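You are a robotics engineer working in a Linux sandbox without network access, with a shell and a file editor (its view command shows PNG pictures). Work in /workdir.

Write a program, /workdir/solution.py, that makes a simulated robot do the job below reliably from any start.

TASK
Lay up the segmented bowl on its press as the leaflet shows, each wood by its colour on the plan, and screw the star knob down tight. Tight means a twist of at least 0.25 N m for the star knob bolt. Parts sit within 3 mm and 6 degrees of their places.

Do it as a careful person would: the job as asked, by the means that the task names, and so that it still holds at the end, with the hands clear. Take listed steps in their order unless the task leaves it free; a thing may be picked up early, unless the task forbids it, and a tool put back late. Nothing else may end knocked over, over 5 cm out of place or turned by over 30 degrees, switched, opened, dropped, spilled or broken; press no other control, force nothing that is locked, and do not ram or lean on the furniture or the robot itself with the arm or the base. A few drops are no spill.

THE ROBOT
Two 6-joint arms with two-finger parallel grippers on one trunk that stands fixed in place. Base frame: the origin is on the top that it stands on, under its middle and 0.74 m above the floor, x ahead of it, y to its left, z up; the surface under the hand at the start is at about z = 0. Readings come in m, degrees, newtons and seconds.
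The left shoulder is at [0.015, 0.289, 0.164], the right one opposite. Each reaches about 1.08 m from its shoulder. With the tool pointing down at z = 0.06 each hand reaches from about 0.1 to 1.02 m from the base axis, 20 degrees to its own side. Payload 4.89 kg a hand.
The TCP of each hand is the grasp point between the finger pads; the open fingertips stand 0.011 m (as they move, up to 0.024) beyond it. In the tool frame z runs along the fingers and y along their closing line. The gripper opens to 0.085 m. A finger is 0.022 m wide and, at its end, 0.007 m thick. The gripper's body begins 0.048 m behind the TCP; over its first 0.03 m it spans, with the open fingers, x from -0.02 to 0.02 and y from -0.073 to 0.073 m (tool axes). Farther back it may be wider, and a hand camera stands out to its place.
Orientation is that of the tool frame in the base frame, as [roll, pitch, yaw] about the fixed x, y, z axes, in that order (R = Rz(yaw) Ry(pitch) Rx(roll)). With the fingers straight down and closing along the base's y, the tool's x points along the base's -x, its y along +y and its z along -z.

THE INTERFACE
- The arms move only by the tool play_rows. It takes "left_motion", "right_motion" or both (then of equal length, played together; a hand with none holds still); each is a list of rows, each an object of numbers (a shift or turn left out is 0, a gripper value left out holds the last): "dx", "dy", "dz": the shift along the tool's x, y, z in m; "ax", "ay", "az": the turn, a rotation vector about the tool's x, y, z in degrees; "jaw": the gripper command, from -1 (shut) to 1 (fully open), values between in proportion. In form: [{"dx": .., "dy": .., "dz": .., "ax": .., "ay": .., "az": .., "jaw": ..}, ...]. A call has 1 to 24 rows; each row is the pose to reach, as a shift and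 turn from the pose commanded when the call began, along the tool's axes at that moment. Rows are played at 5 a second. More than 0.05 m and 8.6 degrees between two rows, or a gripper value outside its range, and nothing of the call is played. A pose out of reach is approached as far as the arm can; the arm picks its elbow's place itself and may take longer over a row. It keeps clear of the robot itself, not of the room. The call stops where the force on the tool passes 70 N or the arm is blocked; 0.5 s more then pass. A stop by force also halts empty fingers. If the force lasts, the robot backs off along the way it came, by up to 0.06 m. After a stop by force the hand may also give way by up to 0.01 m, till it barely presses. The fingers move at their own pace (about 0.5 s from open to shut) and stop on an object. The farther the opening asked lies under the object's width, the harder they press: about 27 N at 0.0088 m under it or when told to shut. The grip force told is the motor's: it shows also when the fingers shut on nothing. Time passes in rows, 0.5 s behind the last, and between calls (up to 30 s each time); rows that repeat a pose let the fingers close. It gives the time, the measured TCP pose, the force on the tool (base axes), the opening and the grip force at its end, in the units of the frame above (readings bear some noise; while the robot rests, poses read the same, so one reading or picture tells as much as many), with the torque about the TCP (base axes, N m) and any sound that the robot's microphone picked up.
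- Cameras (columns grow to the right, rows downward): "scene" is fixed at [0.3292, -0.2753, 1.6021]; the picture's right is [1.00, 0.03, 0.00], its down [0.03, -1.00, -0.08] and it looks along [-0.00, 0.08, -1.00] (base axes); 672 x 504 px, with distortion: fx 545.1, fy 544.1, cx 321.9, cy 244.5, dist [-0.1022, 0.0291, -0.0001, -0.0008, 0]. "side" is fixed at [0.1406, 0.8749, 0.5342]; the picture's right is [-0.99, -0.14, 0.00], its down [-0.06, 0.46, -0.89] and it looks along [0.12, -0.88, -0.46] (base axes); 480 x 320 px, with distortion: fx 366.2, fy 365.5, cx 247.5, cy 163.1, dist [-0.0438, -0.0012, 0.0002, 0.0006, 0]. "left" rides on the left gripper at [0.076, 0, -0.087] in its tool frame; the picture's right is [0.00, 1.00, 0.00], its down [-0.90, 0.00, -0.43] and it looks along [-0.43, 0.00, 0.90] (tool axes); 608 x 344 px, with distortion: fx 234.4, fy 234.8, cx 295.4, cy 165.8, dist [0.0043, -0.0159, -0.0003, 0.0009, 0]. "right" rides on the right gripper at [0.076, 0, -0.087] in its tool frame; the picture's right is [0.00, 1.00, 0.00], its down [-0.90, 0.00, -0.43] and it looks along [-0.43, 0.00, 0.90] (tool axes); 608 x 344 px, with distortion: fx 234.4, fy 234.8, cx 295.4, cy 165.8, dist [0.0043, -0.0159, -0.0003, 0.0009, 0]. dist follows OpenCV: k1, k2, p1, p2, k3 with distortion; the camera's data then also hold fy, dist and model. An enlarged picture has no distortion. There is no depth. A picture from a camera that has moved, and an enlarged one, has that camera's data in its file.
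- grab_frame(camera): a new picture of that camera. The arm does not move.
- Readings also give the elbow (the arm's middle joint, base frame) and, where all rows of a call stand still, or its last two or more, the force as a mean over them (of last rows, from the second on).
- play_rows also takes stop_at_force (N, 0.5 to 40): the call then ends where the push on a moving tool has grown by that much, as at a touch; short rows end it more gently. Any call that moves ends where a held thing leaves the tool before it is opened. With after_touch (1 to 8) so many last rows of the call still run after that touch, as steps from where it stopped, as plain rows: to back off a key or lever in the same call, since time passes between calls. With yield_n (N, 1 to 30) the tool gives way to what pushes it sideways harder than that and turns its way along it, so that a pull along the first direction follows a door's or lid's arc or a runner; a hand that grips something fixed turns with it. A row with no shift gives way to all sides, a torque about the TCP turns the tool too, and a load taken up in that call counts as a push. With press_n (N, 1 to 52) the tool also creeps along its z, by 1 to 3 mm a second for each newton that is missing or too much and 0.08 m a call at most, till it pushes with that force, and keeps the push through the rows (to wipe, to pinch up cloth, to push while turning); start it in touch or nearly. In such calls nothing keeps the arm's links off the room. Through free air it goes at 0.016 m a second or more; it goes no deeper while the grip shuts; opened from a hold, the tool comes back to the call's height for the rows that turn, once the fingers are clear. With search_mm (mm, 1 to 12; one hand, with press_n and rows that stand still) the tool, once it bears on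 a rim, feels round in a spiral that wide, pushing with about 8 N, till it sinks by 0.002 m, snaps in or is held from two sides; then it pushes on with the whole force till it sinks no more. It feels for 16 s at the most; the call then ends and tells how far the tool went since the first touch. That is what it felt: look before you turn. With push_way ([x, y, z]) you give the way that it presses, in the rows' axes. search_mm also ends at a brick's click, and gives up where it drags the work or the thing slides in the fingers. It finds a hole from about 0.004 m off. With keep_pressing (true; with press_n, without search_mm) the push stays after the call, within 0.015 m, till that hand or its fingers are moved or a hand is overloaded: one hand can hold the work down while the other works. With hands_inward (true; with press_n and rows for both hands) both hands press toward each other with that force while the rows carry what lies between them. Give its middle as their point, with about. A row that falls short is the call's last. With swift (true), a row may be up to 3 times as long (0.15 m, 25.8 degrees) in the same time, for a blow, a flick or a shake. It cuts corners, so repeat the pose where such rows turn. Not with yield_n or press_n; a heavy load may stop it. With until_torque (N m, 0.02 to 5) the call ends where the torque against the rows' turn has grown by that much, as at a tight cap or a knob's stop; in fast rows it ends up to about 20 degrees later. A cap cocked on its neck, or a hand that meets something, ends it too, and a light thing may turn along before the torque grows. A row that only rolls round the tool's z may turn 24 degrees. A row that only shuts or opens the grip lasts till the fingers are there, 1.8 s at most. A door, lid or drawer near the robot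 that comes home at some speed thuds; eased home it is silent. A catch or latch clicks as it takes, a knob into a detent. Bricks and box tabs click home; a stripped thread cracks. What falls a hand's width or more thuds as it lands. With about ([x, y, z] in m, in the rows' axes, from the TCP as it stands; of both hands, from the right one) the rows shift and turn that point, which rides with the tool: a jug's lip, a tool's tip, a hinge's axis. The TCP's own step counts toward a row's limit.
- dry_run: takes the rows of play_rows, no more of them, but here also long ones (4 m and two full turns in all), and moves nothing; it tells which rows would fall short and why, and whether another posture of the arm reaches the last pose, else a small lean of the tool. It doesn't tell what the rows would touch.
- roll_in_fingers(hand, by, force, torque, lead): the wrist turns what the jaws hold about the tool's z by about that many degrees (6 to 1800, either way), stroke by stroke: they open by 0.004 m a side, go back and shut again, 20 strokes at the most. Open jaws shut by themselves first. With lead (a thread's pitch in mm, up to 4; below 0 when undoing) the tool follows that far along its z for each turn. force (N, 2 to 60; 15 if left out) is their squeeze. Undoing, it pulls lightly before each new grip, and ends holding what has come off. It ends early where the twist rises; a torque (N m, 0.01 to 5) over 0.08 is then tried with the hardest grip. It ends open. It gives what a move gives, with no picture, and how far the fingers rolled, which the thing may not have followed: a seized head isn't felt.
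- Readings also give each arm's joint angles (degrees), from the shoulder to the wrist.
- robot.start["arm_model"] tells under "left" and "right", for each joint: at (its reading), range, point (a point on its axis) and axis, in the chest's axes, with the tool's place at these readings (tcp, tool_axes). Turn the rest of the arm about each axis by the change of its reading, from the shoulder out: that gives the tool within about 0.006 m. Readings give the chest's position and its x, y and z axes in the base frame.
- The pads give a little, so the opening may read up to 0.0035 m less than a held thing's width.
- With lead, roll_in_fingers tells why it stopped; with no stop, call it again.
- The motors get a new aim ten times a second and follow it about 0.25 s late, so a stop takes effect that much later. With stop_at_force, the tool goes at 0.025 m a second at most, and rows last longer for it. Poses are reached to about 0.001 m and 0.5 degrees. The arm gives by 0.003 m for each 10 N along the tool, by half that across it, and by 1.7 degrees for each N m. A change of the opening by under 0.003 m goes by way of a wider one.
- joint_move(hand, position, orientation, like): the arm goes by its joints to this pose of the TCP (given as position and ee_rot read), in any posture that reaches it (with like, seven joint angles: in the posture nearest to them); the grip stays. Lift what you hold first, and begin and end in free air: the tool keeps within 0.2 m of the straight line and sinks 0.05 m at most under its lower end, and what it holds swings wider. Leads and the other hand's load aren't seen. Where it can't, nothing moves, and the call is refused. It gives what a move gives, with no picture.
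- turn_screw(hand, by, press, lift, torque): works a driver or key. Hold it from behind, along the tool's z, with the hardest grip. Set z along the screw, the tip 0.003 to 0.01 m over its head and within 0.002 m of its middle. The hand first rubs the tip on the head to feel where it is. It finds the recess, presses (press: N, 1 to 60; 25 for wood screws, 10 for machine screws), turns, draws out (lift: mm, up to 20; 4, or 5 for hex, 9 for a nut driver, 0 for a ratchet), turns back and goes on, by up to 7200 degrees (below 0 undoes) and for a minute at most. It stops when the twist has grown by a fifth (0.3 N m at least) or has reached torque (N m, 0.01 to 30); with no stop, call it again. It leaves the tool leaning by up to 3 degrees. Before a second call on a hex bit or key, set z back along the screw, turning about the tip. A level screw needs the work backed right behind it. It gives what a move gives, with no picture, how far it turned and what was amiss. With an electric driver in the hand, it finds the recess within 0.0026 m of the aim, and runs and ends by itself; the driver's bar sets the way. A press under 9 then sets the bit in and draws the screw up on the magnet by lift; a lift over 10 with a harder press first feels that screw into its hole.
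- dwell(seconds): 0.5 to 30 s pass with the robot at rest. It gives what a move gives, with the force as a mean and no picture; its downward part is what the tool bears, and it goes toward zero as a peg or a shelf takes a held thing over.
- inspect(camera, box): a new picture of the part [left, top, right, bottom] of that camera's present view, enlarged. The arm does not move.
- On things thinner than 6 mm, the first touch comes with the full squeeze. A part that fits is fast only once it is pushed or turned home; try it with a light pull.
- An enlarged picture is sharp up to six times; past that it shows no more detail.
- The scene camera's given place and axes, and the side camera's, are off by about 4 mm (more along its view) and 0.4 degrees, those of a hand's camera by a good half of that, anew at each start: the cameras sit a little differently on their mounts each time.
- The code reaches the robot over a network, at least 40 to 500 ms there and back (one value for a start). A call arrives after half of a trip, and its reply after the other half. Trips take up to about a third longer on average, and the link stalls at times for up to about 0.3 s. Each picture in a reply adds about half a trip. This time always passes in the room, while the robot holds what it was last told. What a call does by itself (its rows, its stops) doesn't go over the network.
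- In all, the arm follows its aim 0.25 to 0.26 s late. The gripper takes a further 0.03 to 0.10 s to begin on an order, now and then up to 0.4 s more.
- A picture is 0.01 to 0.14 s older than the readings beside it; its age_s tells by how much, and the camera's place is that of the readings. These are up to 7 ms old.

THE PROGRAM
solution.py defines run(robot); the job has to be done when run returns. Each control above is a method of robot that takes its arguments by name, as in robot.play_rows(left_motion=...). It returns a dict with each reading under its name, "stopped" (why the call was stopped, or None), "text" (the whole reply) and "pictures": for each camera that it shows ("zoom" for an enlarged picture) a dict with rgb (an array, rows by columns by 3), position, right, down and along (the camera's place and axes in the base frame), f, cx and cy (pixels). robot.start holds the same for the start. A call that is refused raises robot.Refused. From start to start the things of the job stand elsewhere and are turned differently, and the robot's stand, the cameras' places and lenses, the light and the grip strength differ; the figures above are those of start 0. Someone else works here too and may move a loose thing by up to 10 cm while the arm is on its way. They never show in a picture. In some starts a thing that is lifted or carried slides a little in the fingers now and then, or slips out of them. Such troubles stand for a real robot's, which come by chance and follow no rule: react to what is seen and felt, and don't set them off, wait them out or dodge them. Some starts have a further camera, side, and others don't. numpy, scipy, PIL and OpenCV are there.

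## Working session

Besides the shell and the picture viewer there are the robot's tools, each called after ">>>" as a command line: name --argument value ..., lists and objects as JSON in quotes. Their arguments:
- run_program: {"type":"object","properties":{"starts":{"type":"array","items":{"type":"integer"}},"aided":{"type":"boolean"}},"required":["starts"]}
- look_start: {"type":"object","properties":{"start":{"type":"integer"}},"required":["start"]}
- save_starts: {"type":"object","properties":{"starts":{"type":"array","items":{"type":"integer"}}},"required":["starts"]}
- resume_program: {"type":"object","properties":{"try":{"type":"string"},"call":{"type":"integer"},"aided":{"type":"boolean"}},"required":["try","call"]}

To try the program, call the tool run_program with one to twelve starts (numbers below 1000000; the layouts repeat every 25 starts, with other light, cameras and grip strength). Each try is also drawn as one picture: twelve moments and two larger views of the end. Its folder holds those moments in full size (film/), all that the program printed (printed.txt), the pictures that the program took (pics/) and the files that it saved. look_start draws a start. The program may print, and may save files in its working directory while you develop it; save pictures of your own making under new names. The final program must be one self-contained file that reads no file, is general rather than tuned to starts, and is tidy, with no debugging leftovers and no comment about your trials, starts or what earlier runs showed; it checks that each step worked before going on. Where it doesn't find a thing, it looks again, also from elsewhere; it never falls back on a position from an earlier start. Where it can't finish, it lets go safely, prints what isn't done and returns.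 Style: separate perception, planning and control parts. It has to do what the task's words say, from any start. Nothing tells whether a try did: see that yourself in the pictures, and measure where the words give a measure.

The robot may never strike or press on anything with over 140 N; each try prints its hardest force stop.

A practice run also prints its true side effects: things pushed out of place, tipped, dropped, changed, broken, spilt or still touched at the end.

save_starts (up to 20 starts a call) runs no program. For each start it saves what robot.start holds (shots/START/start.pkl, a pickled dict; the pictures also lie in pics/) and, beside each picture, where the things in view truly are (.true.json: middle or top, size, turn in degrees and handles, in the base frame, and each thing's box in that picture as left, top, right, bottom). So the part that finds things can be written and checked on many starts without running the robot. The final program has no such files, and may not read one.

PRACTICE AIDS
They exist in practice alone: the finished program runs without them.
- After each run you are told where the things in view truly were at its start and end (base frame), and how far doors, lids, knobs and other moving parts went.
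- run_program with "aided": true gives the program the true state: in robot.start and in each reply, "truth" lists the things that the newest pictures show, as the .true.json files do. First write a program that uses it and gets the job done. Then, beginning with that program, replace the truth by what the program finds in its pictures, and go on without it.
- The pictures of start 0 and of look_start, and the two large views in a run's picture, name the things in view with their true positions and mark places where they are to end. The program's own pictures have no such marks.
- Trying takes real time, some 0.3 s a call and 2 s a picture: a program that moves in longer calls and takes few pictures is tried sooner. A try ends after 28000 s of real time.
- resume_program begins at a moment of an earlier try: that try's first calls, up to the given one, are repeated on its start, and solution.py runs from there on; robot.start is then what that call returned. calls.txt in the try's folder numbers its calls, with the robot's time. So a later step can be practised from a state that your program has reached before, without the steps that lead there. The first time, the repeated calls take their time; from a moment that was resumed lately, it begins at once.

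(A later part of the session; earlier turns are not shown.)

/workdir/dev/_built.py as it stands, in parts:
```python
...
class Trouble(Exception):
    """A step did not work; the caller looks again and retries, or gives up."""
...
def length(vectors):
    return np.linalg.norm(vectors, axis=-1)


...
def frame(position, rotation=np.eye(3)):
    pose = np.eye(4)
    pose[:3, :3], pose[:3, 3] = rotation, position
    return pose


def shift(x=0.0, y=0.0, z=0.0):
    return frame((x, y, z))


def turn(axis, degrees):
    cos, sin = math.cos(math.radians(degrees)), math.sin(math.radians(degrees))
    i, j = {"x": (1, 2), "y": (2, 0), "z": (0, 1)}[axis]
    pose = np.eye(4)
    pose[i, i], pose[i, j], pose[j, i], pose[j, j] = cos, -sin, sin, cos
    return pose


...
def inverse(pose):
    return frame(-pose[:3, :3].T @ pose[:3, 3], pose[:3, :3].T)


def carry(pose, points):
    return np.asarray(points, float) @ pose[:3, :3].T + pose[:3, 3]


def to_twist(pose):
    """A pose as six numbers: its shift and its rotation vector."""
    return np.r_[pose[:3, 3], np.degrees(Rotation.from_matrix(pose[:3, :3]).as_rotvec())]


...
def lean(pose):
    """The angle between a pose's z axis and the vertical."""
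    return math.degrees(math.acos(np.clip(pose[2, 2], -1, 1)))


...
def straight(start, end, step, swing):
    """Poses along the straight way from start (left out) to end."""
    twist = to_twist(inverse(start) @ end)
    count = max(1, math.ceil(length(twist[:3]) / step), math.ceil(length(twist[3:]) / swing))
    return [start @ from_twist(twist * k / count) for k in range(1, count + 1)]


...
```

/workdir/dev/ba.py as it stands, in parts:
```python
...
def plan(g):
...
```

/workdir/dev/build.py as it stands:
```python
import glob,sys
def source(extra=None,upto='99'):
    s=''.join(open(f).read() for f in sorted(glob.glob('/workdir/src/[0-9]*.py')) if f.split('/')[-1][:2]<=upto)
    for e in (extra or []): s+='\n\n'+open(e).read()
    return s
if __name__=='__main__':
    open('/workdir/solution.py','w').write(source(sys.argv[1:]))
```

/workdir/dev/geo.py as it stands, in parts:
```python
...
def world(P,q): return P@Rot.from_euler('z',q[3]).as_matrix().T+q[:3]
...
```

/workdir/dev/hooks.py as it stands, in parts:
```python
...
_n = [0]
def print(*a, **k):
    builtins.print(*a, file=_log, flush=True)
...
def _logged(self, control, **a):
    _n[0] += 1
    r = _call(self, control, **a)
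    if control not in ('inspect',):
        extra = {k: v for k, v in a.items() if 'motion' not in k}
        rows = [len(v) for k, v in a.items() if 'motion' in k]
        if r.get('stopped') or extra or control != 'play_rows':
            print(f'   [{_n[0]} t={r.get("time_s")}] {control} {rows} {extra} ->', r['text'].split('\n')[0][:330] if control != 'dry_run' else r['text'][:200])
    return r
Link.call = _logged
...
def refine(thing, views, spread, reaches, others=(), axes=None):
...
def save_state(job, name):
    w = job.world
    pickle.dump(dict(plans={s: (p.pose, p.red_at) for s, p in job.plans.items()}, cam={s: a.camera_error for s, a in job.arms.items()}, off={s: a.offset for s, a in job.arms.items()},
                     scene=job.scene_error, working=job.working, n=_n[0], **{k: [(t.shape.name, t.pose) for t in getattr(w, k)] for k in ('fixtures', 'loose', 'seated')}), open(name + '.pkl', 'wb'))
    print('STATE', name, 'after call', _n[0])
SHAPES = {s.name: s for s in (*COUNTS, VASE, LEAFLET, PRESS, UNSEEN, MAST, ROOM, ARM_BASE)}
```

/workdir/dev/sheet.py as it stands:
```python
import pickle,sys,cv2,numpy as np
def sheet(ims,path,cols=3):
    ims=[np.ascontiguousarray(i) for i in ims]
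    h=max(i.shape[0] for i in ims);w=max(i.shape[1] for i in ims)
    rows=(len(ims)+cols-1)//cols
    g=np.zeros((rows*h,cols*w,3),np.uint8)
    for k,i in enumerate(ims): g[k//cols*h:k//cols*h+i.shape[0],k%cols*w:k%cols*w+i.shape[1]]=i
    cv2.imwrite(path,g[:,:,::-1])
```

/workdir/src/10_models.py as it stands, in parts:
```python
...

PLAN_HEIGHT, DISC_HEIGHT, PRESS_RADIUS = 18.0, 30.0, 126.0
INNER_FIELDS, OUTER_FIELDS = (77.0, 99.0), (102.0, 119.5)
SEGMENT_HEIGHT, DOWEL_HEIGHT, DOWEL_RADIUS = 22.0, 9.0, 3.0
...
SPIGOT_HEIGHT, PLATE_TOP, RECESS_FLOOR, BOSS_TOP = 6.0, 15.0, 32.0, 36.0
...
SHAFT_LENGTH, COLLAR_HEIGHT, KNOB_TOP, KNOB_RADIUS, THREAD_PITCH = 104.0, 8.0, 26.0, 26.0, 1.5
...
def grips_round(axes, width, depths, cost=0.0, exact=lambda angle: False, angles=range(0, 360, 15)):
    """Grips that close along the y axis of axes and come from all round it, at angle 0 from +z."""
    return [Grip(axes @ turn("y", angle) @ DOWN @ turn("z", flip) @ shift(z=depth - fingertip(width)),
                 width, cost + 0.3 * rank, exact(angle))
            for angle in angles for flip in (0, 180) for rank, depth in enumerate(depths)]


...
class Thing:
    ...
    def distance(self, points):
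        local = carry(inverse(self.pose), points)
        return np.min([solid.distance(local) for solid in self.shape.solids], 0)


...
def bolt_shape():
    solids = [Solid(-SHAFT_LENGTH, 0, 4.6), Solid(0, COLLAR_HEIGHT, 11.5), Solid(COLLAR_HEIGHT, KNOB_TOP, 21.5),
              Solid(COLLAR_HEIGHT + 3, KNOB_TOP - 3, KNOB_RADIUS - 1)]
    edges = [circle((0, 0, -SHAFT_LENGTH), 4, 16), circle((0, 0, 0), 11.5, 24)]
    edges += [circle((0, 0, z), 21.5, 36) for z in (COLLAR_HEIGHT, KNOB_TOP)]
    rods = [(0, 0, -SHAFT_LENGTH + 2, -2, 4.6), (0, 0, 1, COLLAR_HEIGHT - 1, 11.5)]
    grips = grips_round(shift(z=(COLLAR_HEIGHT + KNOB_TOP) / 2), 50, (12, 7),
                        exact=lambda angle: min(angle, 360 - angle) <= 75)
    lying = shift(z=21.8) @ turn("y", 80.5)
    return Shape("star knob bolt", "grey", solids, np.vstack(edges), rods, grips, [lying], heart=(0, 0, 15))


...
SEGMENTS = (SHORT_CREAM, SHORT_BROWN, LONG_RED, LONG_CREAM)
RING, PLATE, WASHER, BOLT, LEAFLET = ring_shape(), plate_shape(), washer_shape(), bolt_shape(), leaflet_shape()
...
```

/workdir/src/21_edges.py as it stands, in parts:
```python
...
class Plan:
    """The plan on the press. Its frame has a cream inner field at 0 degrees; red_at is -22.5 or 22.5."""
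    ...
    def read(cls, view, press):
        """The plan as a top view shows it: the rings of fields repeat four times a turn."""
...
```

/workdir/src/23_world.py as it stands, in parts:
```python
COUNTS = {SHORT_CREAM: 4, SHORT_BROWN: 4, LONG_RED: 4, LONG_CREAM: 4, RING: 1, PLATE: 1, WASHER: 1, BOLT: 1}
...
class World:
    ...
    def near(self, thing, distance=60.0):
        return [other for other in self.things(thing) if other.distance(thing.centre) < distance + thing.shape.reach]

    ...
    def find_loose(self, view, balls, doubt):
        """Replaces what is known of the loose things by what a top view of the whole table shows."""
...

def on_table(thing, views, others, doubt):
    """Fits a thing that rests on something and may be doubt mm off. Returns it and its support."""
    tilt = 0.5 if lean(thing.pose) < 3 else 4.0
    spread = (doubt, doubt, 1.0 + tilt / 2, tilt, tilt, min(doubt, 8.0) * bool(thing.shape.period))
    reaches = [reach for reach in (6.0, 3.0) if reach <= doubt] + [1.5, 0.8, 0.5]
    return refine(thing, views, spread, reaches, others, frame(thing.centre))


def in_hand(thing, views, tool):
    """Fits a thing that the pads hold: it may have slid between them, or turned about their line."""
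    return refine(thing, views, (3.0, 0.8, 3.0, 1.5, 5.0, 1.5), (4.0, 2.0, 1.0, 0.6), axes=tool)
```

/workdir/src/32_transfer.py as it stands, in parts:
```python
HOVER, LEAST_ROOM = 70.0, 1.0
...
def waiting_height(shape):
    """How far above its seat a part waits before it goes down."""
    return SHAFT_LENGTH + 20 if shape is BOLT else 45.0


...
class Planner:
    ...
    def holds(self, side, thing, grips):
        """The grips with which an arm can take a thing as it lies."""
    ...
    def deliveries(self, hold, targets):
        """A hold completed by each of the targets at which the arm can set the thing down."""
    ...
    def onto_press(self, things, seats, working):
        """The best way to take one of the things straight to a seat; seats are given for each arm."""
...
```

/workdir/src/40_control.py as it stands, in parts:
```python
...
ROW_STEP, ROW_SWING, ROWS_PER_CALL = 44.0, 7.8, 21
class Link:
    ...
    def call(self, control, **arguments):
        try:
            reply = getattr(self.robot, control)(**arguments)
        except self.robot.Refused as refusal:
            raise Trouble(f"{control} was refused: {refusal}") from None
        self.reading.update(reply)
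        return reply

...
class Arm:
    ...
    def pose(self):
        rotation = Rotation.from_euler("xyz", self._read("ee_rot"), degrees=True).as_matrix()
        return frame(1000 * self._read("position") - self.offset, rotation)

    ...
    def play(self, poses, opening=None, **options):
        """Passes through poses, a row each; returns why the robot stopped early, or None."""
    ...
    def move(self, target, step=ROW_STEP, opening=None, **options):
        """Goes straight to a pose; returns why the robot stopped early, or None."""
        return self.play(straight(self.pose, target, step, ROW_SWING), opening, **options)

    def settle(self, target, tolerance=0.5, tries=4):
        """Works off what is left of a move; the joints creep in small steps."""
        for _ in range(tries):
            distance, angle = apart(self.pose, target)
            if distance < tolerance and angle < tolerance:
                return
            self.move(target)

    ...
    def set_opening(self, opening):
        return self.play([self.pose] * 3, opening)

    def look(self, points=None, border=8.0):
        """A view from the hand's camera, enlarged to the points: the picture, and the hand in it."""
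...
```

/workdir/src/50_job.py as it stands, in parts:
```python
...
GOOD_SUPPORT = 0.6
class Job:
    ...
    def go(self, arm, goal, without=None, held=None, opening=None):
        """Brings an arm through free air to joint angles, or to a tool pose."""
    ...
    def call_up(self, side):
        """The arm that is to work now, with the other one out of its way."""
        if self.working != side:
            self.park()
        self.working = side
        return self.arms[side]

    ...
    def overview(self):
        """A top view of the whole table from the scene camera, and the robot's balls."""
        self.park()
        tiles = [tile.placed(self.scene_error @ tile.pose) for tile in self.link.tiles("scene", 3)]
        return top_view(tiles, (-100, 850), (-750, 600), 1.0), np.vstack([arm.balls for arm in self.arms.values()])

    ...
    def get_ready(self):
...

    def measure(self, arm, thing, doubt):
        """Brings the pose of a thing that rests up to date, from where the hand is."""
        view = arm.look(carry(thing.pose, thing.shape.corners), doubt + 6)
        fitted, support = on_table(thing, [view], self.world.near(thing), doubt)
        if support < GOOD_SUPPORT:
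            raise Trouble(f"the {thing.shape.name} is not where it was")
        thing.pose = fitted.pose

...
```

```bash
cd /workdir/runs/010_start1; head -48 log.txt | cut -c1-260; echo ...; grep -E "SEATED|==" log.txt; tail -22 log.txt | cut -c1-400
```

```text
   plan 1 [380.02 -50.17   0.     0.     0.     0.08] -22.5 cam [0. 0. 0. 0. 0. 0.] 0.68
   plan 5 [380.08 -49.38   0.     0.     0.     0.01] -22.5 cam [0. 0. 0. 0. 0. 0.] 0.39
   plan 5 [380.06 -49.32   0.06   0.     0.    -0.06] -22.5 cam [ 0.48 -0.68  2.18  0.05  0.14 -0.05] 0.99
   plan 6 [380.23 -48.65   0.     0.     0.     0.11] -22.5 cam [0. 0. 0. 0. 0. 0.] 0.74
   plan 6 [380.21 -48.67   0.93   0.     0.     0.1 ] -22.5 cam [-0.09  1.11  0.38  0.12  0.1   0.01] 0.99
   plan 1 [380.42 -48.72   0.     0.     0.     0.11] -22.5 cam [0. 0. 0. 0. 0. 0.] 0.72
STATE ready after call 44
== short cream segment left [152.79 143.72] 6.0 3.6
   fit1 call46 short cream segment sup 0.98 moved [-1.47  1.62  1.08  0.01 -0.01 -0.77] at [150.93 144.88   1.08]
   [49 t=134.6] play_rows [1] {'stop_at_force': 8} -> time_s: 134.6
   fit2 call54 short cream segment sup 0.97 moved [-0.2   0.21  0.52 -0.05  0.14 -0.26] at [378.23   9.11  77.26]
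at 34 [ 0.12  2.44 34.22  0.05 -0.06  0.13]
   [56 t=144.7] play_rows [1] {'stop_at_force': 6} -> time_s: 144.7
None [-0.97  4.25 12.92  0.05 -0.06  0.03] [ 0.  -0.5  0.1]
   [57 t=145.7] play_rows [1] {'stop_at_force': 6} -> time_s: 145.7
None [-0.68 -0.15 11.42  0.05 -0.06  0.13] [-0.9  0.4  0.2]
settled [-0.47  0.58 10.32 -0.05  0.24  0.23] [-0.4 -0.4 -0.4]
   [62 t=151.3] play_rows [1] {'stop_at_force': 10} -> time_s: 151.3
stopped in row 1 (left hand): the force on the tool changed by as much as was asked; the commanded pose now lies on the row's line, as far along as the tool got [-0.15  0.35  2.22  0.05 -0.26 -0.27] [-0.3  0.6  0.2]
   [63 t=153.3] play_rows [6] {'press_n': 22} -> time_s: 153.3
None [-0.05  0.35  2.22  0.05 -0.26 -0.27] [-5.5  3.9 21. ]
   fit3 call66 short cream segment sup 1.00 moved [-0.01  0.34  1.88  0.   -0.05 -0.24] at [380.1    9.66  32.81]
SEATED [-0.01  0.34  1.88  0.   -0.05 -0.24]
== short cream segment left [311.83 141.81] 6.0 3.6
   fit4 call68 short cream segment sup 1.00 moved [ 0.88  0.56  1.14 -0.01  0.02  0.04] at [311.71 142.84   1.14]
   [71 t=167.0] play_rows [1] {'stop_at_force': 8} -> time_s: 167.0
   fit5 call77 short cream segment sup 0.98 moved [-0.12 -0.27 -0.39  0.06  0.06  0.15] at [321.34 -48.52  74.28]
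at 34 [-0.21  2.03 33.54 -0.14  0.06 -0.26]
   [79 t=178.4] play_rows [1] {'stop_at_force': 6} -> time_s: 178.4
None [ 0.3   3.03 11.44 -0.14  0.06  0.34] [ 0.6 -0.9 -0.2]
   [80 t=179.3] play_rows [1] {'stop_at_force': 6} -> time_s: 179.3
None [ 0.09  0.33 10.84 -0.14  0.06 -0.26] [0.5 0.1 0.1]
settled [ 0.3  -0.04 11.34  0.26 -0.14  0.34] [ 0.3  0.  -0.8]
   [85 t=184.9] play_rows [1] {'stop_at_force': 10} -> time_s: 184.9
stopped in row 1 (left hand): the force on the tool changed by as much as was asked; the commanded pose now lies on the row's line, as far along as the tool got [ 0.    0.19  1.94 -0.04 -0.14 -0.06] [-0.1 -0.6  0.1]
   [86 t=186.9] play_rows [6] {'press_n': 22} -> time_s: 186.9
None [-0.1  -0.01  1.94 -0.04 -0.14 -0.06] [-4.3  5.  23.6]
   fit6 call89 short cream segment sup 1.00 moved [ 0.13 -0.    1.76 -0.02  0.02  0.06] at [322.22 -48.65  32.69]
SEATED [ 0.13 -0.    1.76 -0.02  0.02  0.06]
== short cream segment left [217.96 215.86] 6.0 3.8
   fit7 call91 short cream segment sup 1.00 moved [-1.41 -1.83  1.1  -0.04  0.    0.95] at [217.01 217.96   1.1 ]
   [96 t=200.4] play_rows [1] {'stop_at_force': 8} -> time_s: 200.4
   fit8 call102 short cream segment sup 0.98 moved [ 0.37  0.34 -0.08  0.27  0.23 -0.24] at [438.15 -50.77  74.61]
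at 34 [ 0.01  1.94 34.27  0.27  0.23 -0.04]
   [104 t=211.8] play_rows [1] {'stop_at_force': 6} -> time_s: 211.8
None [-0.57  2.69 12.08 -0.13 -0.27 -0.04] [ 0.7 -1.2 -0.3]
   [105 t=212.8] play_rows [1] {'stop_at_force': 6} -> time_s: 212.8
None [ 0.12  1.09 10.38 -0.13 -0.27 -0.04] [0.4 0.3 0. ]
...
== short cream segment left [152.79 143.72] 6.0 3.6
SEATED [-0.01  0.34  1.88  0.   -0.05 -0.24]
== short cream segment left [311.83 141.81] 6.0 3.6
SEATED [ 0.13 -0.    1.76 -0.02  0.02  0.06]
== short cream segment left [217.96 215.86] 6.0 3.8
SEATED [ 0.23 -0.06  2.03 -0.08  0.    0.03]
== short cream segment right [205.05 390.69] 6.0 4.7
SEATED [ 0.44  0.34  1.89 -0.04 -0.11  0.09]
== short brown segment right [298.95 236.63] 6.0 3.8
SEATED [-0.44 -0.23  2.39  0.14  0.26  0.21]
== short brown segment right [366.11 254.44] 6.0 3.8
SEATED [ 0.21 -0.34  1.71 -0.04 -0.09  0.08]
== short brown segment right [277.17 353.18] 6.0 4.2
SEATED [ 0.42  0.37  2.21  0.15 -0.27 -0.48]
== short brown segment right [368.13 145.78] 4.5 5.6
SEATED [ 0.4   0.4   2.09  0.06 -0.23 -0.08]
== long red segment right [426.4  151.73] 6.0 3.6
SEATED [-0.14  0.23  1.43 -0.03  0.18 -0.23]
== long red segment right [558.8  77.7] 6.0 3.6
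SEATED [ 0.19 -0.12  1.28  0.01 -0.23  0.26]
== long red segment right [493.57 149.78] 6.0 4.1
SEATED [ 0.31 -0.4   1.29 -0.04  0.18 -0.26]
== long red segment right [383.86 342.36] 6.0 4.8
SEATED [ 0.31  0.17  1.13 -0.14 -0.05 -0.13]
== long cream segment right [443.38 245.5 ] 6.0 3.8
   [331 t=572.8] play_rows [1] {'stop_at_force': 6} -> time_s: 572.8
None [-0.99 -0.24 11.06 -0.14  0.22  0.11] [ 0.4 -0.5 -0.4]
settled [-0.06 -0.88 11.66 -0.24 -0.18 -0.09] [ 0.1  0.1 -0.3]
   [336 t=578.4] play_rows [1] {'stop_at_force': 10} -> time_s: 578.4
stopped in row 1 (right hand): the force on the tool changed by as much as was asked; the commanded pose now lies on the row's line, as far along as the tool got [ 0.1   0.4   1.36 -0.24 -0.08 -0.09] [-0.2  0.   0.8]
   [337 t=580.4] play_rows [6] {'press_n': 22} -> time_s: 580.4
None [ 0.28  0.48  1.16 -0.44  0.02 -0.09] [-6.8 -3.6 23.5]
   fit36 call340 long red segment sup 1.00 moved [ 0.31  0.17  1.13 -0.14 -0.05 -0.13] at [315.37 -22.12  53.2 ]
SEATED [ 0.31  0.17  1.13 -0.14 -0.05 -0.13]
== long cream segment right [443.38 245.5 ] 6.0 3.8
   fit37 call342 long cream segment sup 1.00 moved [-0.24  0.73 -0.27  0.01 -0.09 -0.15] at [444.1  245.77  -0.27]
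   [345 t=593.2] play_rows [1] {'stop_at_force': 8} -> time_s: 593.2
Traceback (most recent call last):
  File "solution.py", line 1510, in run
    job.fit_next(shape)
    ~~~~~~~~~~~~^^^^^^^
  File "solution.py", line 1454, in fit_next
    held = self.pick(arm, transfer)
  File "solution.py", line 1407, in pick
    raise Trouble(f"the fingers met something beside the {thing.shape.name}")
<run_path>.Trouble: the fingers met something beside the long cream segment
```

```bash
cd /workdir/runs/010_start1; tail -7 calls.txt; ls film; cat printed.txt | tail -5; cd ../../dev; python - <<'EOF'
import cv2,glob
from sheet import sheet
d='../runs/010_start1/'
f=sorted(glob.glob(d+'film/*'))
ims=[cv2.imread(x)[...,::-1] for x in (d+'fit002.jpg',d+'fit036.jpg',d+'fit037.jpg',f[-2],f[-1])]
ims=[cv2.resize(i,None,fx=min(520/i.shape[1],400/i.shape[0]),fy=min(520/i.shape[1],400/i.shape[0]),interpolation=cv2.INTER_AREA) for i in ims]
sheet(ims,'a.png',3)
EOF
```

```text
339 583.8 s play_rows
340 584.0 s inspect
341 588.4 s play_rows
342 588.6 s inspect
343 590.0 s play_rows
344 591.0 s play_rows
345 593.2 s play_rows
00_0s.png
01_25s.png
02_62s.png
03_99s.png
04_137s.png
05_172s.png
06_206s.png
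07_260s.png
08_323s.png
09_401s.png
10_500s.png
11_593s.png
```

View /workdir/dev/a.png

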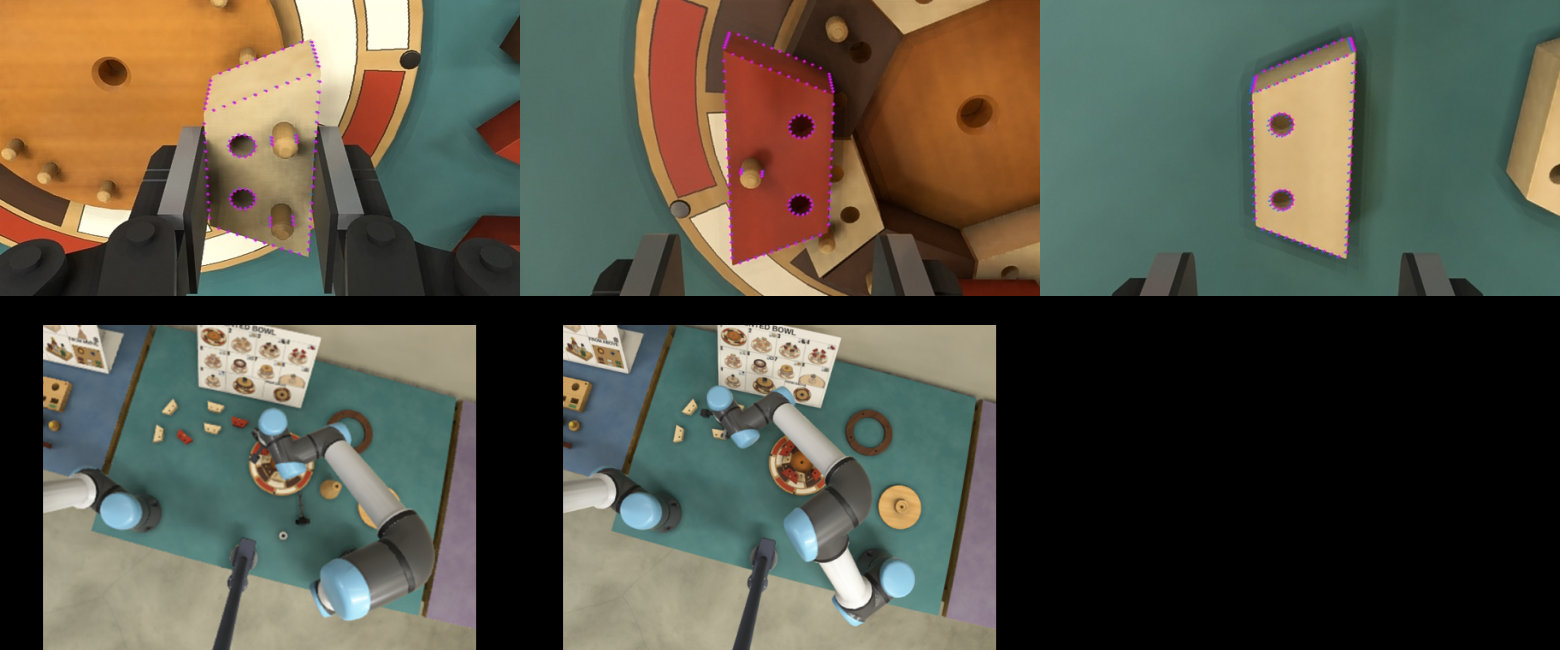

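```bash
cd /workdir; python - <<'EOF'
p='/workdir/src/10_models.py';s=open(p).read()
s=s.replace("PRESS_RADIUS = 18.0, 30.0, 126.0","PRESS_RADIUS = 18.0, 32.0, 126.0")
s=s.replace('''    grips = grips_round(shift(z=(COLLAR_HEIGHT + KNOB_TOP) / 2), 50, (12, 7),
                        exact=lambda angle: min(angle, 360 - angle) <= 75)
''','''    grips = grips_round(shift(z=(COLLAR_HEIGHT + KNOB_TOP) / 2), 2 * KNOB_RADIUS, (12, 7))
    for grip in grips:
        shaft = -grip.tool[2, :3]
        grip.exact = shaft[0] > 0.2 and shaft[2] > 0.2
    for below in (18, 35):
        grips += grips_round(shift(z=-below), 9.5, (6, 3), 2.0, angles=(60, 75, 90, 105, 120, 240, 255, 270, 285, 300))
''')
open(p,'w').write(s)

p='/workdir/src/23_world.py';s=open(p).read()
a=s.index('def on_table');b=s.index('def in_hand')
s=s[:a]+'''def at_rest(thing, views, others, doubt, level=True):
    """Fits a thing that may be doubt mm off; level says that it lies flat at its known height."""
    height, tilt = (1.5, 0.5) if level and lean(thing.pose) < 3 else (4.0, 4.0)
    spread = (doubt, doubt, height, tilt, tilt, min(doubt, 8.0) * bool(thing.shape.period))
    reaches = [reach for reach in (6.0, 3.0) if reach <= doubt] + [1.5, 0.8, 0.5]
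    return refine(thing, views, spread, reaches, others, frame(thing.centre))


'''+s[b:]
open(p,'w').write(s)

p='/workdir/src/32_transfer.py';s=open(p).read()
s+='''
    def free_places(self, thing):
        """Places on the table with room for a thing and a hand round it, the nearest first."""
        places = np.array([(x, y, 12.0) for x in range(240, 580, 30) for y in range(-510, 460, 30)])
        room = np.min([other.distance(places) for other in self.world.things(thing)], 0) - thing.shape.reach
        costs = length(places - thing.centre) + 6 * np.maximum(45 - room, 0)
        return [places[index] * (1, 1, 0) for index in np.argsort(costs) if room[index] > 8]

    def onto_table(self, holds, rests, places=6):
        """For holds of one thing, the ways to set it down on a free place in one of its rests, best first."""
        thing, options = holds[0].thing, []
        for rank, place in enumerate(self.free_places(thing)[:3 * places:3]):
            targets = [frame(place) @ turn("z", yaw) @ shift(*-carry(rest, thing.shape.centre)[:2]) @ rest
                       for rest in rests for yaw in range(0, 360, 30)]
            for hold in holds:
                for option in self.deliveries(hold, targets):
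                    option.cost += 0.5 * rank
                    options.append(option)
        return sorted(options, key=lambda option: option.cost)
'''
open(p,'w').write(s)

p='/workdir/src/50_job.py';s=open(p).read()
a=s.index('    def measure(self')
s=s[:a]+'''    def survey(self):
        self.world.find_loose(*self.overview(), 8)

    def measure(self, arm, thing, doubt, level=True):
        """Brings the pose of a thing that rests up to date, from where the hand is."""
        view = arm.look(carry(thing.pose, thing.shape.corners), doubt + 6)
        fitted, support = at_rest(thing, [view], self.world.near(thing), doubt, level)
        if support < GOOD_SUPPORT:
            raise Trouble(f"the {thing.shape.name} is not where it was")
        thing.pose = fitted.pose

    def measure_held(self, arm, thing, held):
        """The pose in the tool frame of the thing in the hand; held is where it was last."""
        thing.pose = arm.pose @ held
        view = arm.look(carry(thing.pose, thing.shape.corners), 10)
        fitted, support = in_hand(thing, [view], arm.pose)
        if support < GOOD_SUPPORT:
            raise Trouble(f"the {thing.shape.name} is not seen in the hand")
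        thing.pose = fitted.pose
        return inverse(arm.pose) @ fitted.pose

    # ---- Handling

    def pick(self, arm, transfer):
        """Takes a thing up; returns its pose in the tool frame."""
        thing, grip = transfer.thing, transfer.grip
        self.go(arm, thing.pose @ grip.tool @ shift(z=-HOVER), opening=transfer.opening)
        for back, doubt in ((32.0, 6.0), (0.0, 1.5)):
            self.measure(arm, thing, doubt)
            tool = thing.pose @ grip.tool
            if arm.move(tool @ shift(z=-back), stop_at_force=8):
                raise Trouble(f"the fingers met something beside the {thing.shape.name}")
            arm.settle(tool @ shift(z=-back), 0.8, 2)
        arm.set_opening(0)
        print("closed", arm.opening, arm.force)
        if not -5 < arm.opening - grip.width < 4:
            raise Trouble(f"the fingers did not close on the {thing.shape.name}")
        stopped = arm.play([shift(z=10) @ tool, *straight(shift(z=10) @ tool, tool @ shift(z=-HOVER), 30, ROW_SWING)])
        if stopped:
            raise Trouble(f"lifting the {thing.shape.name}: {stopped}")
        print("lifted", arm.opening, arm.force, arm.torque)
        return inverse(grip.tool)

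    def release(self, arm):
        arm.set_opening(arm.opening + 11)
        arm.move(arm.pose @ shift(z=-HOVER))

    def seat(self, arm, thing, held, seat):
        shape = thing.shape
        self.go(arm, shift(z=waiting_height(shape)) @ seat @ inverse(held), thing, held)
        held = self.measure_held(arm, thing, held)
        if shape not in (*SEGMENTS, RING):
            seat = seat @ turn("z", to_twist(inverse(seat) @ arm.pose @ held)[5])

        def tool_at(height, outward=0.0):
            return seat @ shift(0, outward, height) @ inverse(held)

        def error():
            return to_twist(inverse(seat) @ arm.pose @ held)

        entry = {PLATE: SPIGOT_HEIGHT, WASHER: BOSS_TOP - RECESS_FLOOR, BOLT: SHAFT_LENGTH}.get(shape, DOWEL_HEIGHT) + 2.5
        if shape in SEGMENTS:
            arm.move(tool_at(35, 3))
            print(arm.move(tool_at(entry + 1, 3), stop_at_force=6), error(), arm.force)
        print(arm.move(tool_at(entry), stop_at_force=6), error(), arm.force)
        arm.settle(tool_at(entry), 0.4)
        print("settled", error(), arm.force)
        if shape is BOLT:
            self.measure_held(arm, thing, held)
        print(bool(arm.move(tool_at(-2), 12, stop_at_force=10)), error(), arm.force, arm.torque)
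        down = [float(value) for value in -arm.pose[2, :3]]
        print(arm.play([arm.pose] * 6, press_n=15, push_way=down), error(), arm.force, arm.torque)
        if error()[2] > (16 if shape is BOLT else 2):
            print(arm.play([arm.pose] * 6, press_n=20, search_mm=3, push_way=down), error(), arm.force)
        if shape not in SEGMENTS:
            self.measure_held(arm, thing, held)
        thing.pose = arm.pose @ held
        self.release(arm)
        self.world.loose.remove(thing)
        self.world.seated.append(thing)
        self.measure(arm, thing, 3.0, False)
        print("SEATED", to_twist(inverse(seat) @ thing.pose))

    def fit_next(self, shape):
        things = [thing for thing in self.world.loose if thing.shape is shape]
        seats = {side: self.world.seats(shape, plan) for side, plan in self.plans.items()}
        transfer = self.planner.onto_press(things, seats, self.working)
        if transfer is None:
            raise Trouble(f"no way to take the {shape.name}")
        print("==", shape.name, transfer.side, transfer.thing.pose[:2, 3], transfer.gap, round(transfer.cost, 1), to_twist(transfer.grip.tool))
        arm = self.call_up(transfer.side)
        held = self.pick(arm, transfer)
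        self.seat(arm, transfer.thing, held, transfer.target)

    def recover(self):
        if self.working:
            arm = self.arms[self.working]
            arm.move(arm.pose @ shift(z=-40))
        self.survey()
'''
open(p,'w').write(s)
p='/workdir/dev/hooks.py';s=open(p).read()
s=s.replace("r['text'].split('\\n')[0][:330] if control != 'dry_run' else r['text'][:200])","' | '.join(l for l in r['text'].split('\\n') if not l.startswith(('time_s','left_','right_','chest')))[:420].replace('the force on the tool changed by as much as was asked; the commanded pose now lies on the row\\'s line, as far along as the tool got','FORCE'))")
s=s.replace("scene=job.scene_error,","scene=job.scene_error, plan=(w.plan.pose, w.plan.red_at), start={k: (v if k != 'pictures' else {c: {**p, 'rgb': np.asarray(p['rgb']).shape} for c, p in v.items()}) for k, v in job.link.robot.start.items() if k in ('pictures', 'arm_model', 'chest position')},")
s+='''
def load_state(robot, blob):
    import base64
    d = pickle.loads(base64.b64decode(blob))
    st = d['start']
    for p in st['pictures'].values(): p['rgb'] = np.zeros(p['rgb'], np.uint8)
    class R:
        start = {**robot.start, **st}
        def __getattr__(self, k): return getattr(robot, k)
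    job = Job(R()); w = job.world
    job.link.call('dwell', seconds=0.5)
    job.plans = {s: Plan(*p) for s, p in d['plans'].items()}; w.plan = Plan(*d['plan'])
    for s, a in job.arms.items(): a.camera_error, a.offset = d['cam'][s], d['off'][s]
    job.scene_error, job.working = d['scene'], d['working']
    for k in ('fixtures', 'loose', 'seated'): setattr(w, k, [Thing(SHAPES[n], p) for n, p in d[k]])
    _n[0] = d['n'] + 1
    return job
'''
open(p,'w').write(s)
EOF
cat > dev/t1.py <<'EOF'
def run(robot):
    job = Job(robot); troubles = 0
    try:
        job.get_ready(); save_state(job, 'ready')
        for shape, count in COUNTS.items():
            while job.world.count(shape) < count and troubles < 4:
                try:
                    job.fit_next(shape)
                except Trouble as t:
                    print('TROUBLE', t); troubles += 1
                    if shape not in SEGMENTS and 'not where' not in str(t): raise
                    job.recover()
            save_state(job, shape.name.replace(' ', '_'))
    except Exception:
        print(traceback.format_exc())
EOF
cd dev; python build.py hooks.py t1.py; python -c "import sys;sys.path.insert(0,'..');import solution"; rm -f log.txt
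```

```text
(no output)
```

>>> run_program --starts '[1]'

```text
start 1: the program ran to its end; ended at 934 s after 522 calls; force stops 0; side effects: none; picture: runs/011_start1/film.png
truly, at the start (base frame, m): short cream segment middle [0.151, 0.143, 0.016], turned 15.0 degrees; short brown segment middle [0.298, 0.236, 0.016], turned -114.0 degrees; short cream segment middle [0.204, 0.392, 0.016], turned 110.0 degrees; short brown segment middle [0.366, 0.254, 0.016], turned -77.0 degrees; short cream segment middle [0.217, 0.217, 0.016], turned -117.0 degrees; short brown segment middle [0.367, 0.145, 0.016], turned -89.0 degrees; short cream segment middle [0.311, 0.141, 0.016], turned 64.0 degrees; short brown segment middle [0.277, 0.355, 0.016], turned 147.0 degrees; long red segment middle [0.426, 0.151, 0.016], turned -116.0 degrees; long cream segment middle [0.531, 0.257, 0.011], turned -92.0 degrees; long red segment middle [0.384, 0.343, 0.016], turned -115.0 degrees; long cream segment middle [0.373, 0.442, 0.011], turned 6.0 degrees; long red segment middle [0.559, 0.077, 0.016], turned -77.0 degrees; long cream segment middle [0.444, 0.245, 0.011], turned -88.0 degrees; long red segment middle [0.495, 0.149, 0.016], turned -92.0 degrees; long cream segment middle [0.488, 0.428, 0.011], turned -24.0 degrees
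truly, at the end (base frame, m): short cream segment middle [0.38, 0.008, 0.048], turned -1.0 degrees; short brown segment middle [0.421, -0.091, 0.048], turned -135.0 degrees; short cream segment middle [0.38, -0.108, 0.048], turned -180.0 degrees; short brown segment middle [0.421, -0.009, 0.048], turned -45.0 degrees; short cream segment middle [0.438, -0.05, 0.048], turned -89.0 degrees; short brown segment middle [0.339, -0.009, 0.048], turned 45.0 degrees; short cream segment middle [0.322, -0.05, 0.048], turned 89.0 degrees; short brown segment middle [0.339, -0.091, 0.048], turned 134.0 degrees; long red segment middle [0.444, -0.077, 0.07], turned -112.0 degrees; long cream segment middle [0.407, -0.115, 0.065], turned -157.0 degrees; long red segment middle [0.315, -0.023, 0.07], turned 67.0 degrees; long cream segment middle [0.315, -0.076, 0.065], turned 113.0 degrees; long red segment middle [0.407, 0.015, 0.07], turned -23.0 degrees; long cream segment middle [0.444, -0.023, 0.065], turned -67.0 degrees; long red segment middle [0.353, -0.115, 0.07], turned 157.0 degrees; long cream segment middle [0.353, 0.015, 0.065], turned 23.0 degrees
```

```bash
cd /workdir/runs/011_start1; grep -E "SEATED|TROUBLE|STATE" log.txt; sed -n '/STATE long_cream/,$p' log.txt | cut -c1-330
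```

```text
STATE ready after call 44
SEATED [0.15 0.42 0.33 0.03 0.04 0.17]
SEATED [-0.15 -0.42  0.16 -0.01 -0.05  0.17]
SEATED [-0.06  0.49  0.13 -0.12  0.06 -0.01]
SEATED [ 0.02  0.21  0.17 -0.12 -0.14  0.11]
STATE short_cream_segment after call 147
TROUBLE the short brown segment is not where it was
SEATED [-0.92 -0.13  0.28  0.12  1.27 -0.1 ]
SEATED [ 1.63  0.51  0.84  0.02 -4.82  0.14]
SEATED [ 1.28  0.64  1.23  0.09 -5.42 -0.27]
SEATED [ 1.2   0.35  0.8   0.63 -3.82  0.22]
STATE short_brown_segment after call 269
SEATED [ 0.37 -0.27 -0.49 -0.17  0.31 -0.08]
SEATED [ 1.06  0.21 -0.54 -0.07 -0.38 -0.54]
SEATED [-0.88  0.47 -0.59 -0.16  0.27 -0.38]
SEATED [ 0.87 -0.33 -0.7  -0.4  -0.18 -0.23]
STATE long_red_segment after call 364
SEATED [ 0.11 -0.62 -0.94 -0.22 -0.62  0.22]
SEATED [-0.21  0.2  -0.26 -0.25  0.33  0.33]
SEATED [ 0.14  0.56 -0.8   0.43 -0.57  0.42]
SEATED [ 0.39 -0.45 -0.58 -0.6   0.43  0.44]
STATE long_cream_segment after call 469
TROUBLE the rim ring is not where it was
TROUBLE the rim ring is not where it was
TROUBLE the rim ring is not where it was
STATE rim_ring after call 522
STATE pressure_plate after call 522
STATE washer after call 522
STATE star_knob_bolt after call 522
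STATE long_cream_segment after call 469
== rim ring left [ 567.77 -279.54] 6.0 5.4 [ 39.13  67.77  26.04  46.59 173.87  -0.  ]
   fit67 call471 rim ring sup 0.56 moved [-0.79 -0.37  1.09 -0.03 -0.23  1.1 ] at [ 566.99 -279.94    1.09]
TROUBLE the rim ring is not where it was
== rim ring right [ 567.77 -279.54] 6.0 5.4 [ 67.77 -39.13  26.04 155.88  90.    -0.  ]
   fit68 call489 rim ring sup 0.61 moved [-0.3  -0.39  0.38 -0.23 -0.06 -0.  ] at [ 567.48 -279.95    0.38]
   [490 t=876.9] play_rows [1] {'stop_at_force': 8} -> right joints allow a turn about the tool's z of: [60.0, -290.0]
   fit69 call492 rim ring sup 0.55 moved [ 0.12 -0.18  0.27 -0.06  0.16  1.15] at [ 567.61 -280.12    0.66]
TROUBLE the rim ring is not where it was
== rim ring right [ 567.77 -279.54] 6.0 5.4 [ 67.77 -39.13  26.04 155.88  90.    -0.  ]
   fit70 call509 rim ring sup 0.60 moved [-0.49 -0.71  0.6  -0.27 -0.06 -0.34] at [ 567.31 -280.27    0.6 ]
TROUBLE the rim ring is not where it was
STATE rim_ring after call 522
STATE pressure_plate after call 522
STATE washer after call 522
STATE star_knob_bolt after call 522
```

```bash
cd /workdir/runs/011_start1; sed -n '/STATE short_cream/,/STATE short_brown/p' log.txt | grep -E "fit|TROUB|SEAT|==" | cut -c1-150; cat > /workdir/dev/show.py <<'EOF'
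import cv2,sys,glob
from sheet import sheet
d=glob.glob(f'/workdir/runs/{sys.argv[1]}*')[0]+'/'
W=int(sys.argv[2]);ims=[]
for a in sys.argv[3:]:
    f=d+(f'fit{int(a):03d}.jpg' if a.isdigit() else a)
    i=cv2.imread(glob.glob(f)[0])[...,::-1];k=W/i.shape[1]
    ims.append(cv2.resize(i,None,fx=k,fy=k,interpolation=cv2.INTER_AREA))
sheet(ims,'/workdir/dev/a.png',max(1,min(len(ims),1900//W)))
EOF
cd /workdir/dev; python show.py 011 608 17 18 26 30 67 69
```

```text
== short brown segment right [299.98 236.96] 6.0 3.8 [ -0.    0.   32.7 180.    0.    0. ]
   fit17 call149 short brown segment sup 1.00 moved [ 0.97 -2.11  0.47 -0.01 -0.01  0.29] at [297.66 236.93   0.47]
   fit18 call152 short brown segment sup 0.00 moved [0. 0. 0. 0. 0. 0.] at [297.66 236.93   0.47]
TROUBLE the short brown segment is not where it was
== short brown segment right [238.53 230.08] 6.0 3.7 [ -0.    0.   32.7 180.    0.    0. ]
   fit19 call171 short brown segment sup 0.99 moved [ 0.02 -2.12  0.44  0.    0.04  0.85] at [236.44 230.43   0.44]
   fit20 call174 short brown segment sup 1.00 moved [-0.07  0.15  0.09  0.01 -0.01  0.  ] at [236.6  230.47   0.53]
   fit21 call181 short brown segment sup 0.97 moved [-0.23 -0.46  0.41 -0.34 -0.11 -0.02] at [418.3  -91.63  79.89]
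   fit22 call193 short brown segment sup 1.00 moved [-0.5   0.06  0.09  0.06  1.29  0.12] at [421.43 -89.61  32.47]
SEATED [-0.92 -0.13  0.28  0.12  1.27 -0.1 ]
== short brown segment right [367.83 253.77] 6.0 3.8 [ -0.    0.   32.7   0.  180.    0. ]
   fit23 call195 short brown segment sup 1.00 moved [-1.37 -1.01  0.23  0.01  0.04 -1.27] at [366.52 254.85   0.23]
   fit24 call198 short brown segment sup 1.00 moved [-0.09 -0.14  0.2  -0.    0.02 -0.03] at [366.36 254.91   0.43]
   fit25 call205 short brown segment sup 0.96 moved [ 1.59  0.78 -0.26  0.02 -0.35  0.07] at [419.29  -9.34  75.57]
   fit26 call217 short brown segment sup 0.98 moved [ 1.19 -0.45  0.78 -0.01 -4.87 -0.02] at [422.38  -9.12  33.04]
SEATED [ 1.63  0.51  0.84  0.02 -4.82  0.14]
== short brown segment right [278.01 354.44] 6.0 4.2 [ -0.    0.   32.7   0.  180.    0. ]
   fit27 call220 short brown segment sup 1.00 moved [ 1.38  0.02  0.45 -0.03 -0.08 -2.98] at [276.81 355.12   0.45]
   fit28 call224 short brown segment sup 1.00 moved [-0.16 -0.06  0.22 -0.01  0.01 -0.01] at [276.98 355.08   0.67]
   fit29 call231 short brown segment sup 0.95 moved [-0.27  0.04  0.44 -0.07 -0.12 -0.02] at [340.74 -94.63  80.32]
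   fit30 call243 short brown segment sup 0.95 moved [ 1.41  0.23  0.7   0.06 -5.3  -0.15] at [337.49 -89.91  33.43]
SEATED [ 1.28  0.64  1.23  0.09 -5.42 -0.27]
== short brown segment right [368.81 145.2 ] 4.5 5.6 [ -0.    0.   32.7   0.  180.    0. ]
   fit31 call246 short brown segment sup 1.00 moved [-0.63 -1.41  0.27 -0.    0.05 -0.74] at [367.38 145.78   0.27]
   fit32 call249 short brown segment sup 1.00 moved [ 0.17 -0.08  0.18  0.03  0.03 -0.04] at [367.3  145.61   0.45]
   fit33 call257 short brown segment sup 0.97 moved [-0.65  0.82  0.17  0.76 -0.14 -0.05] at [339.31  -8.85  79.11]
   fit34 call269 short brown segment sup 0.96 moved [ 1.46  0.11  0.79  0.76 -3.68 -0.02] at [339.44  -7.24  32.99]
SEATED [ 1.2   0.35  0.8   0.63 -3.82  0.22]
```

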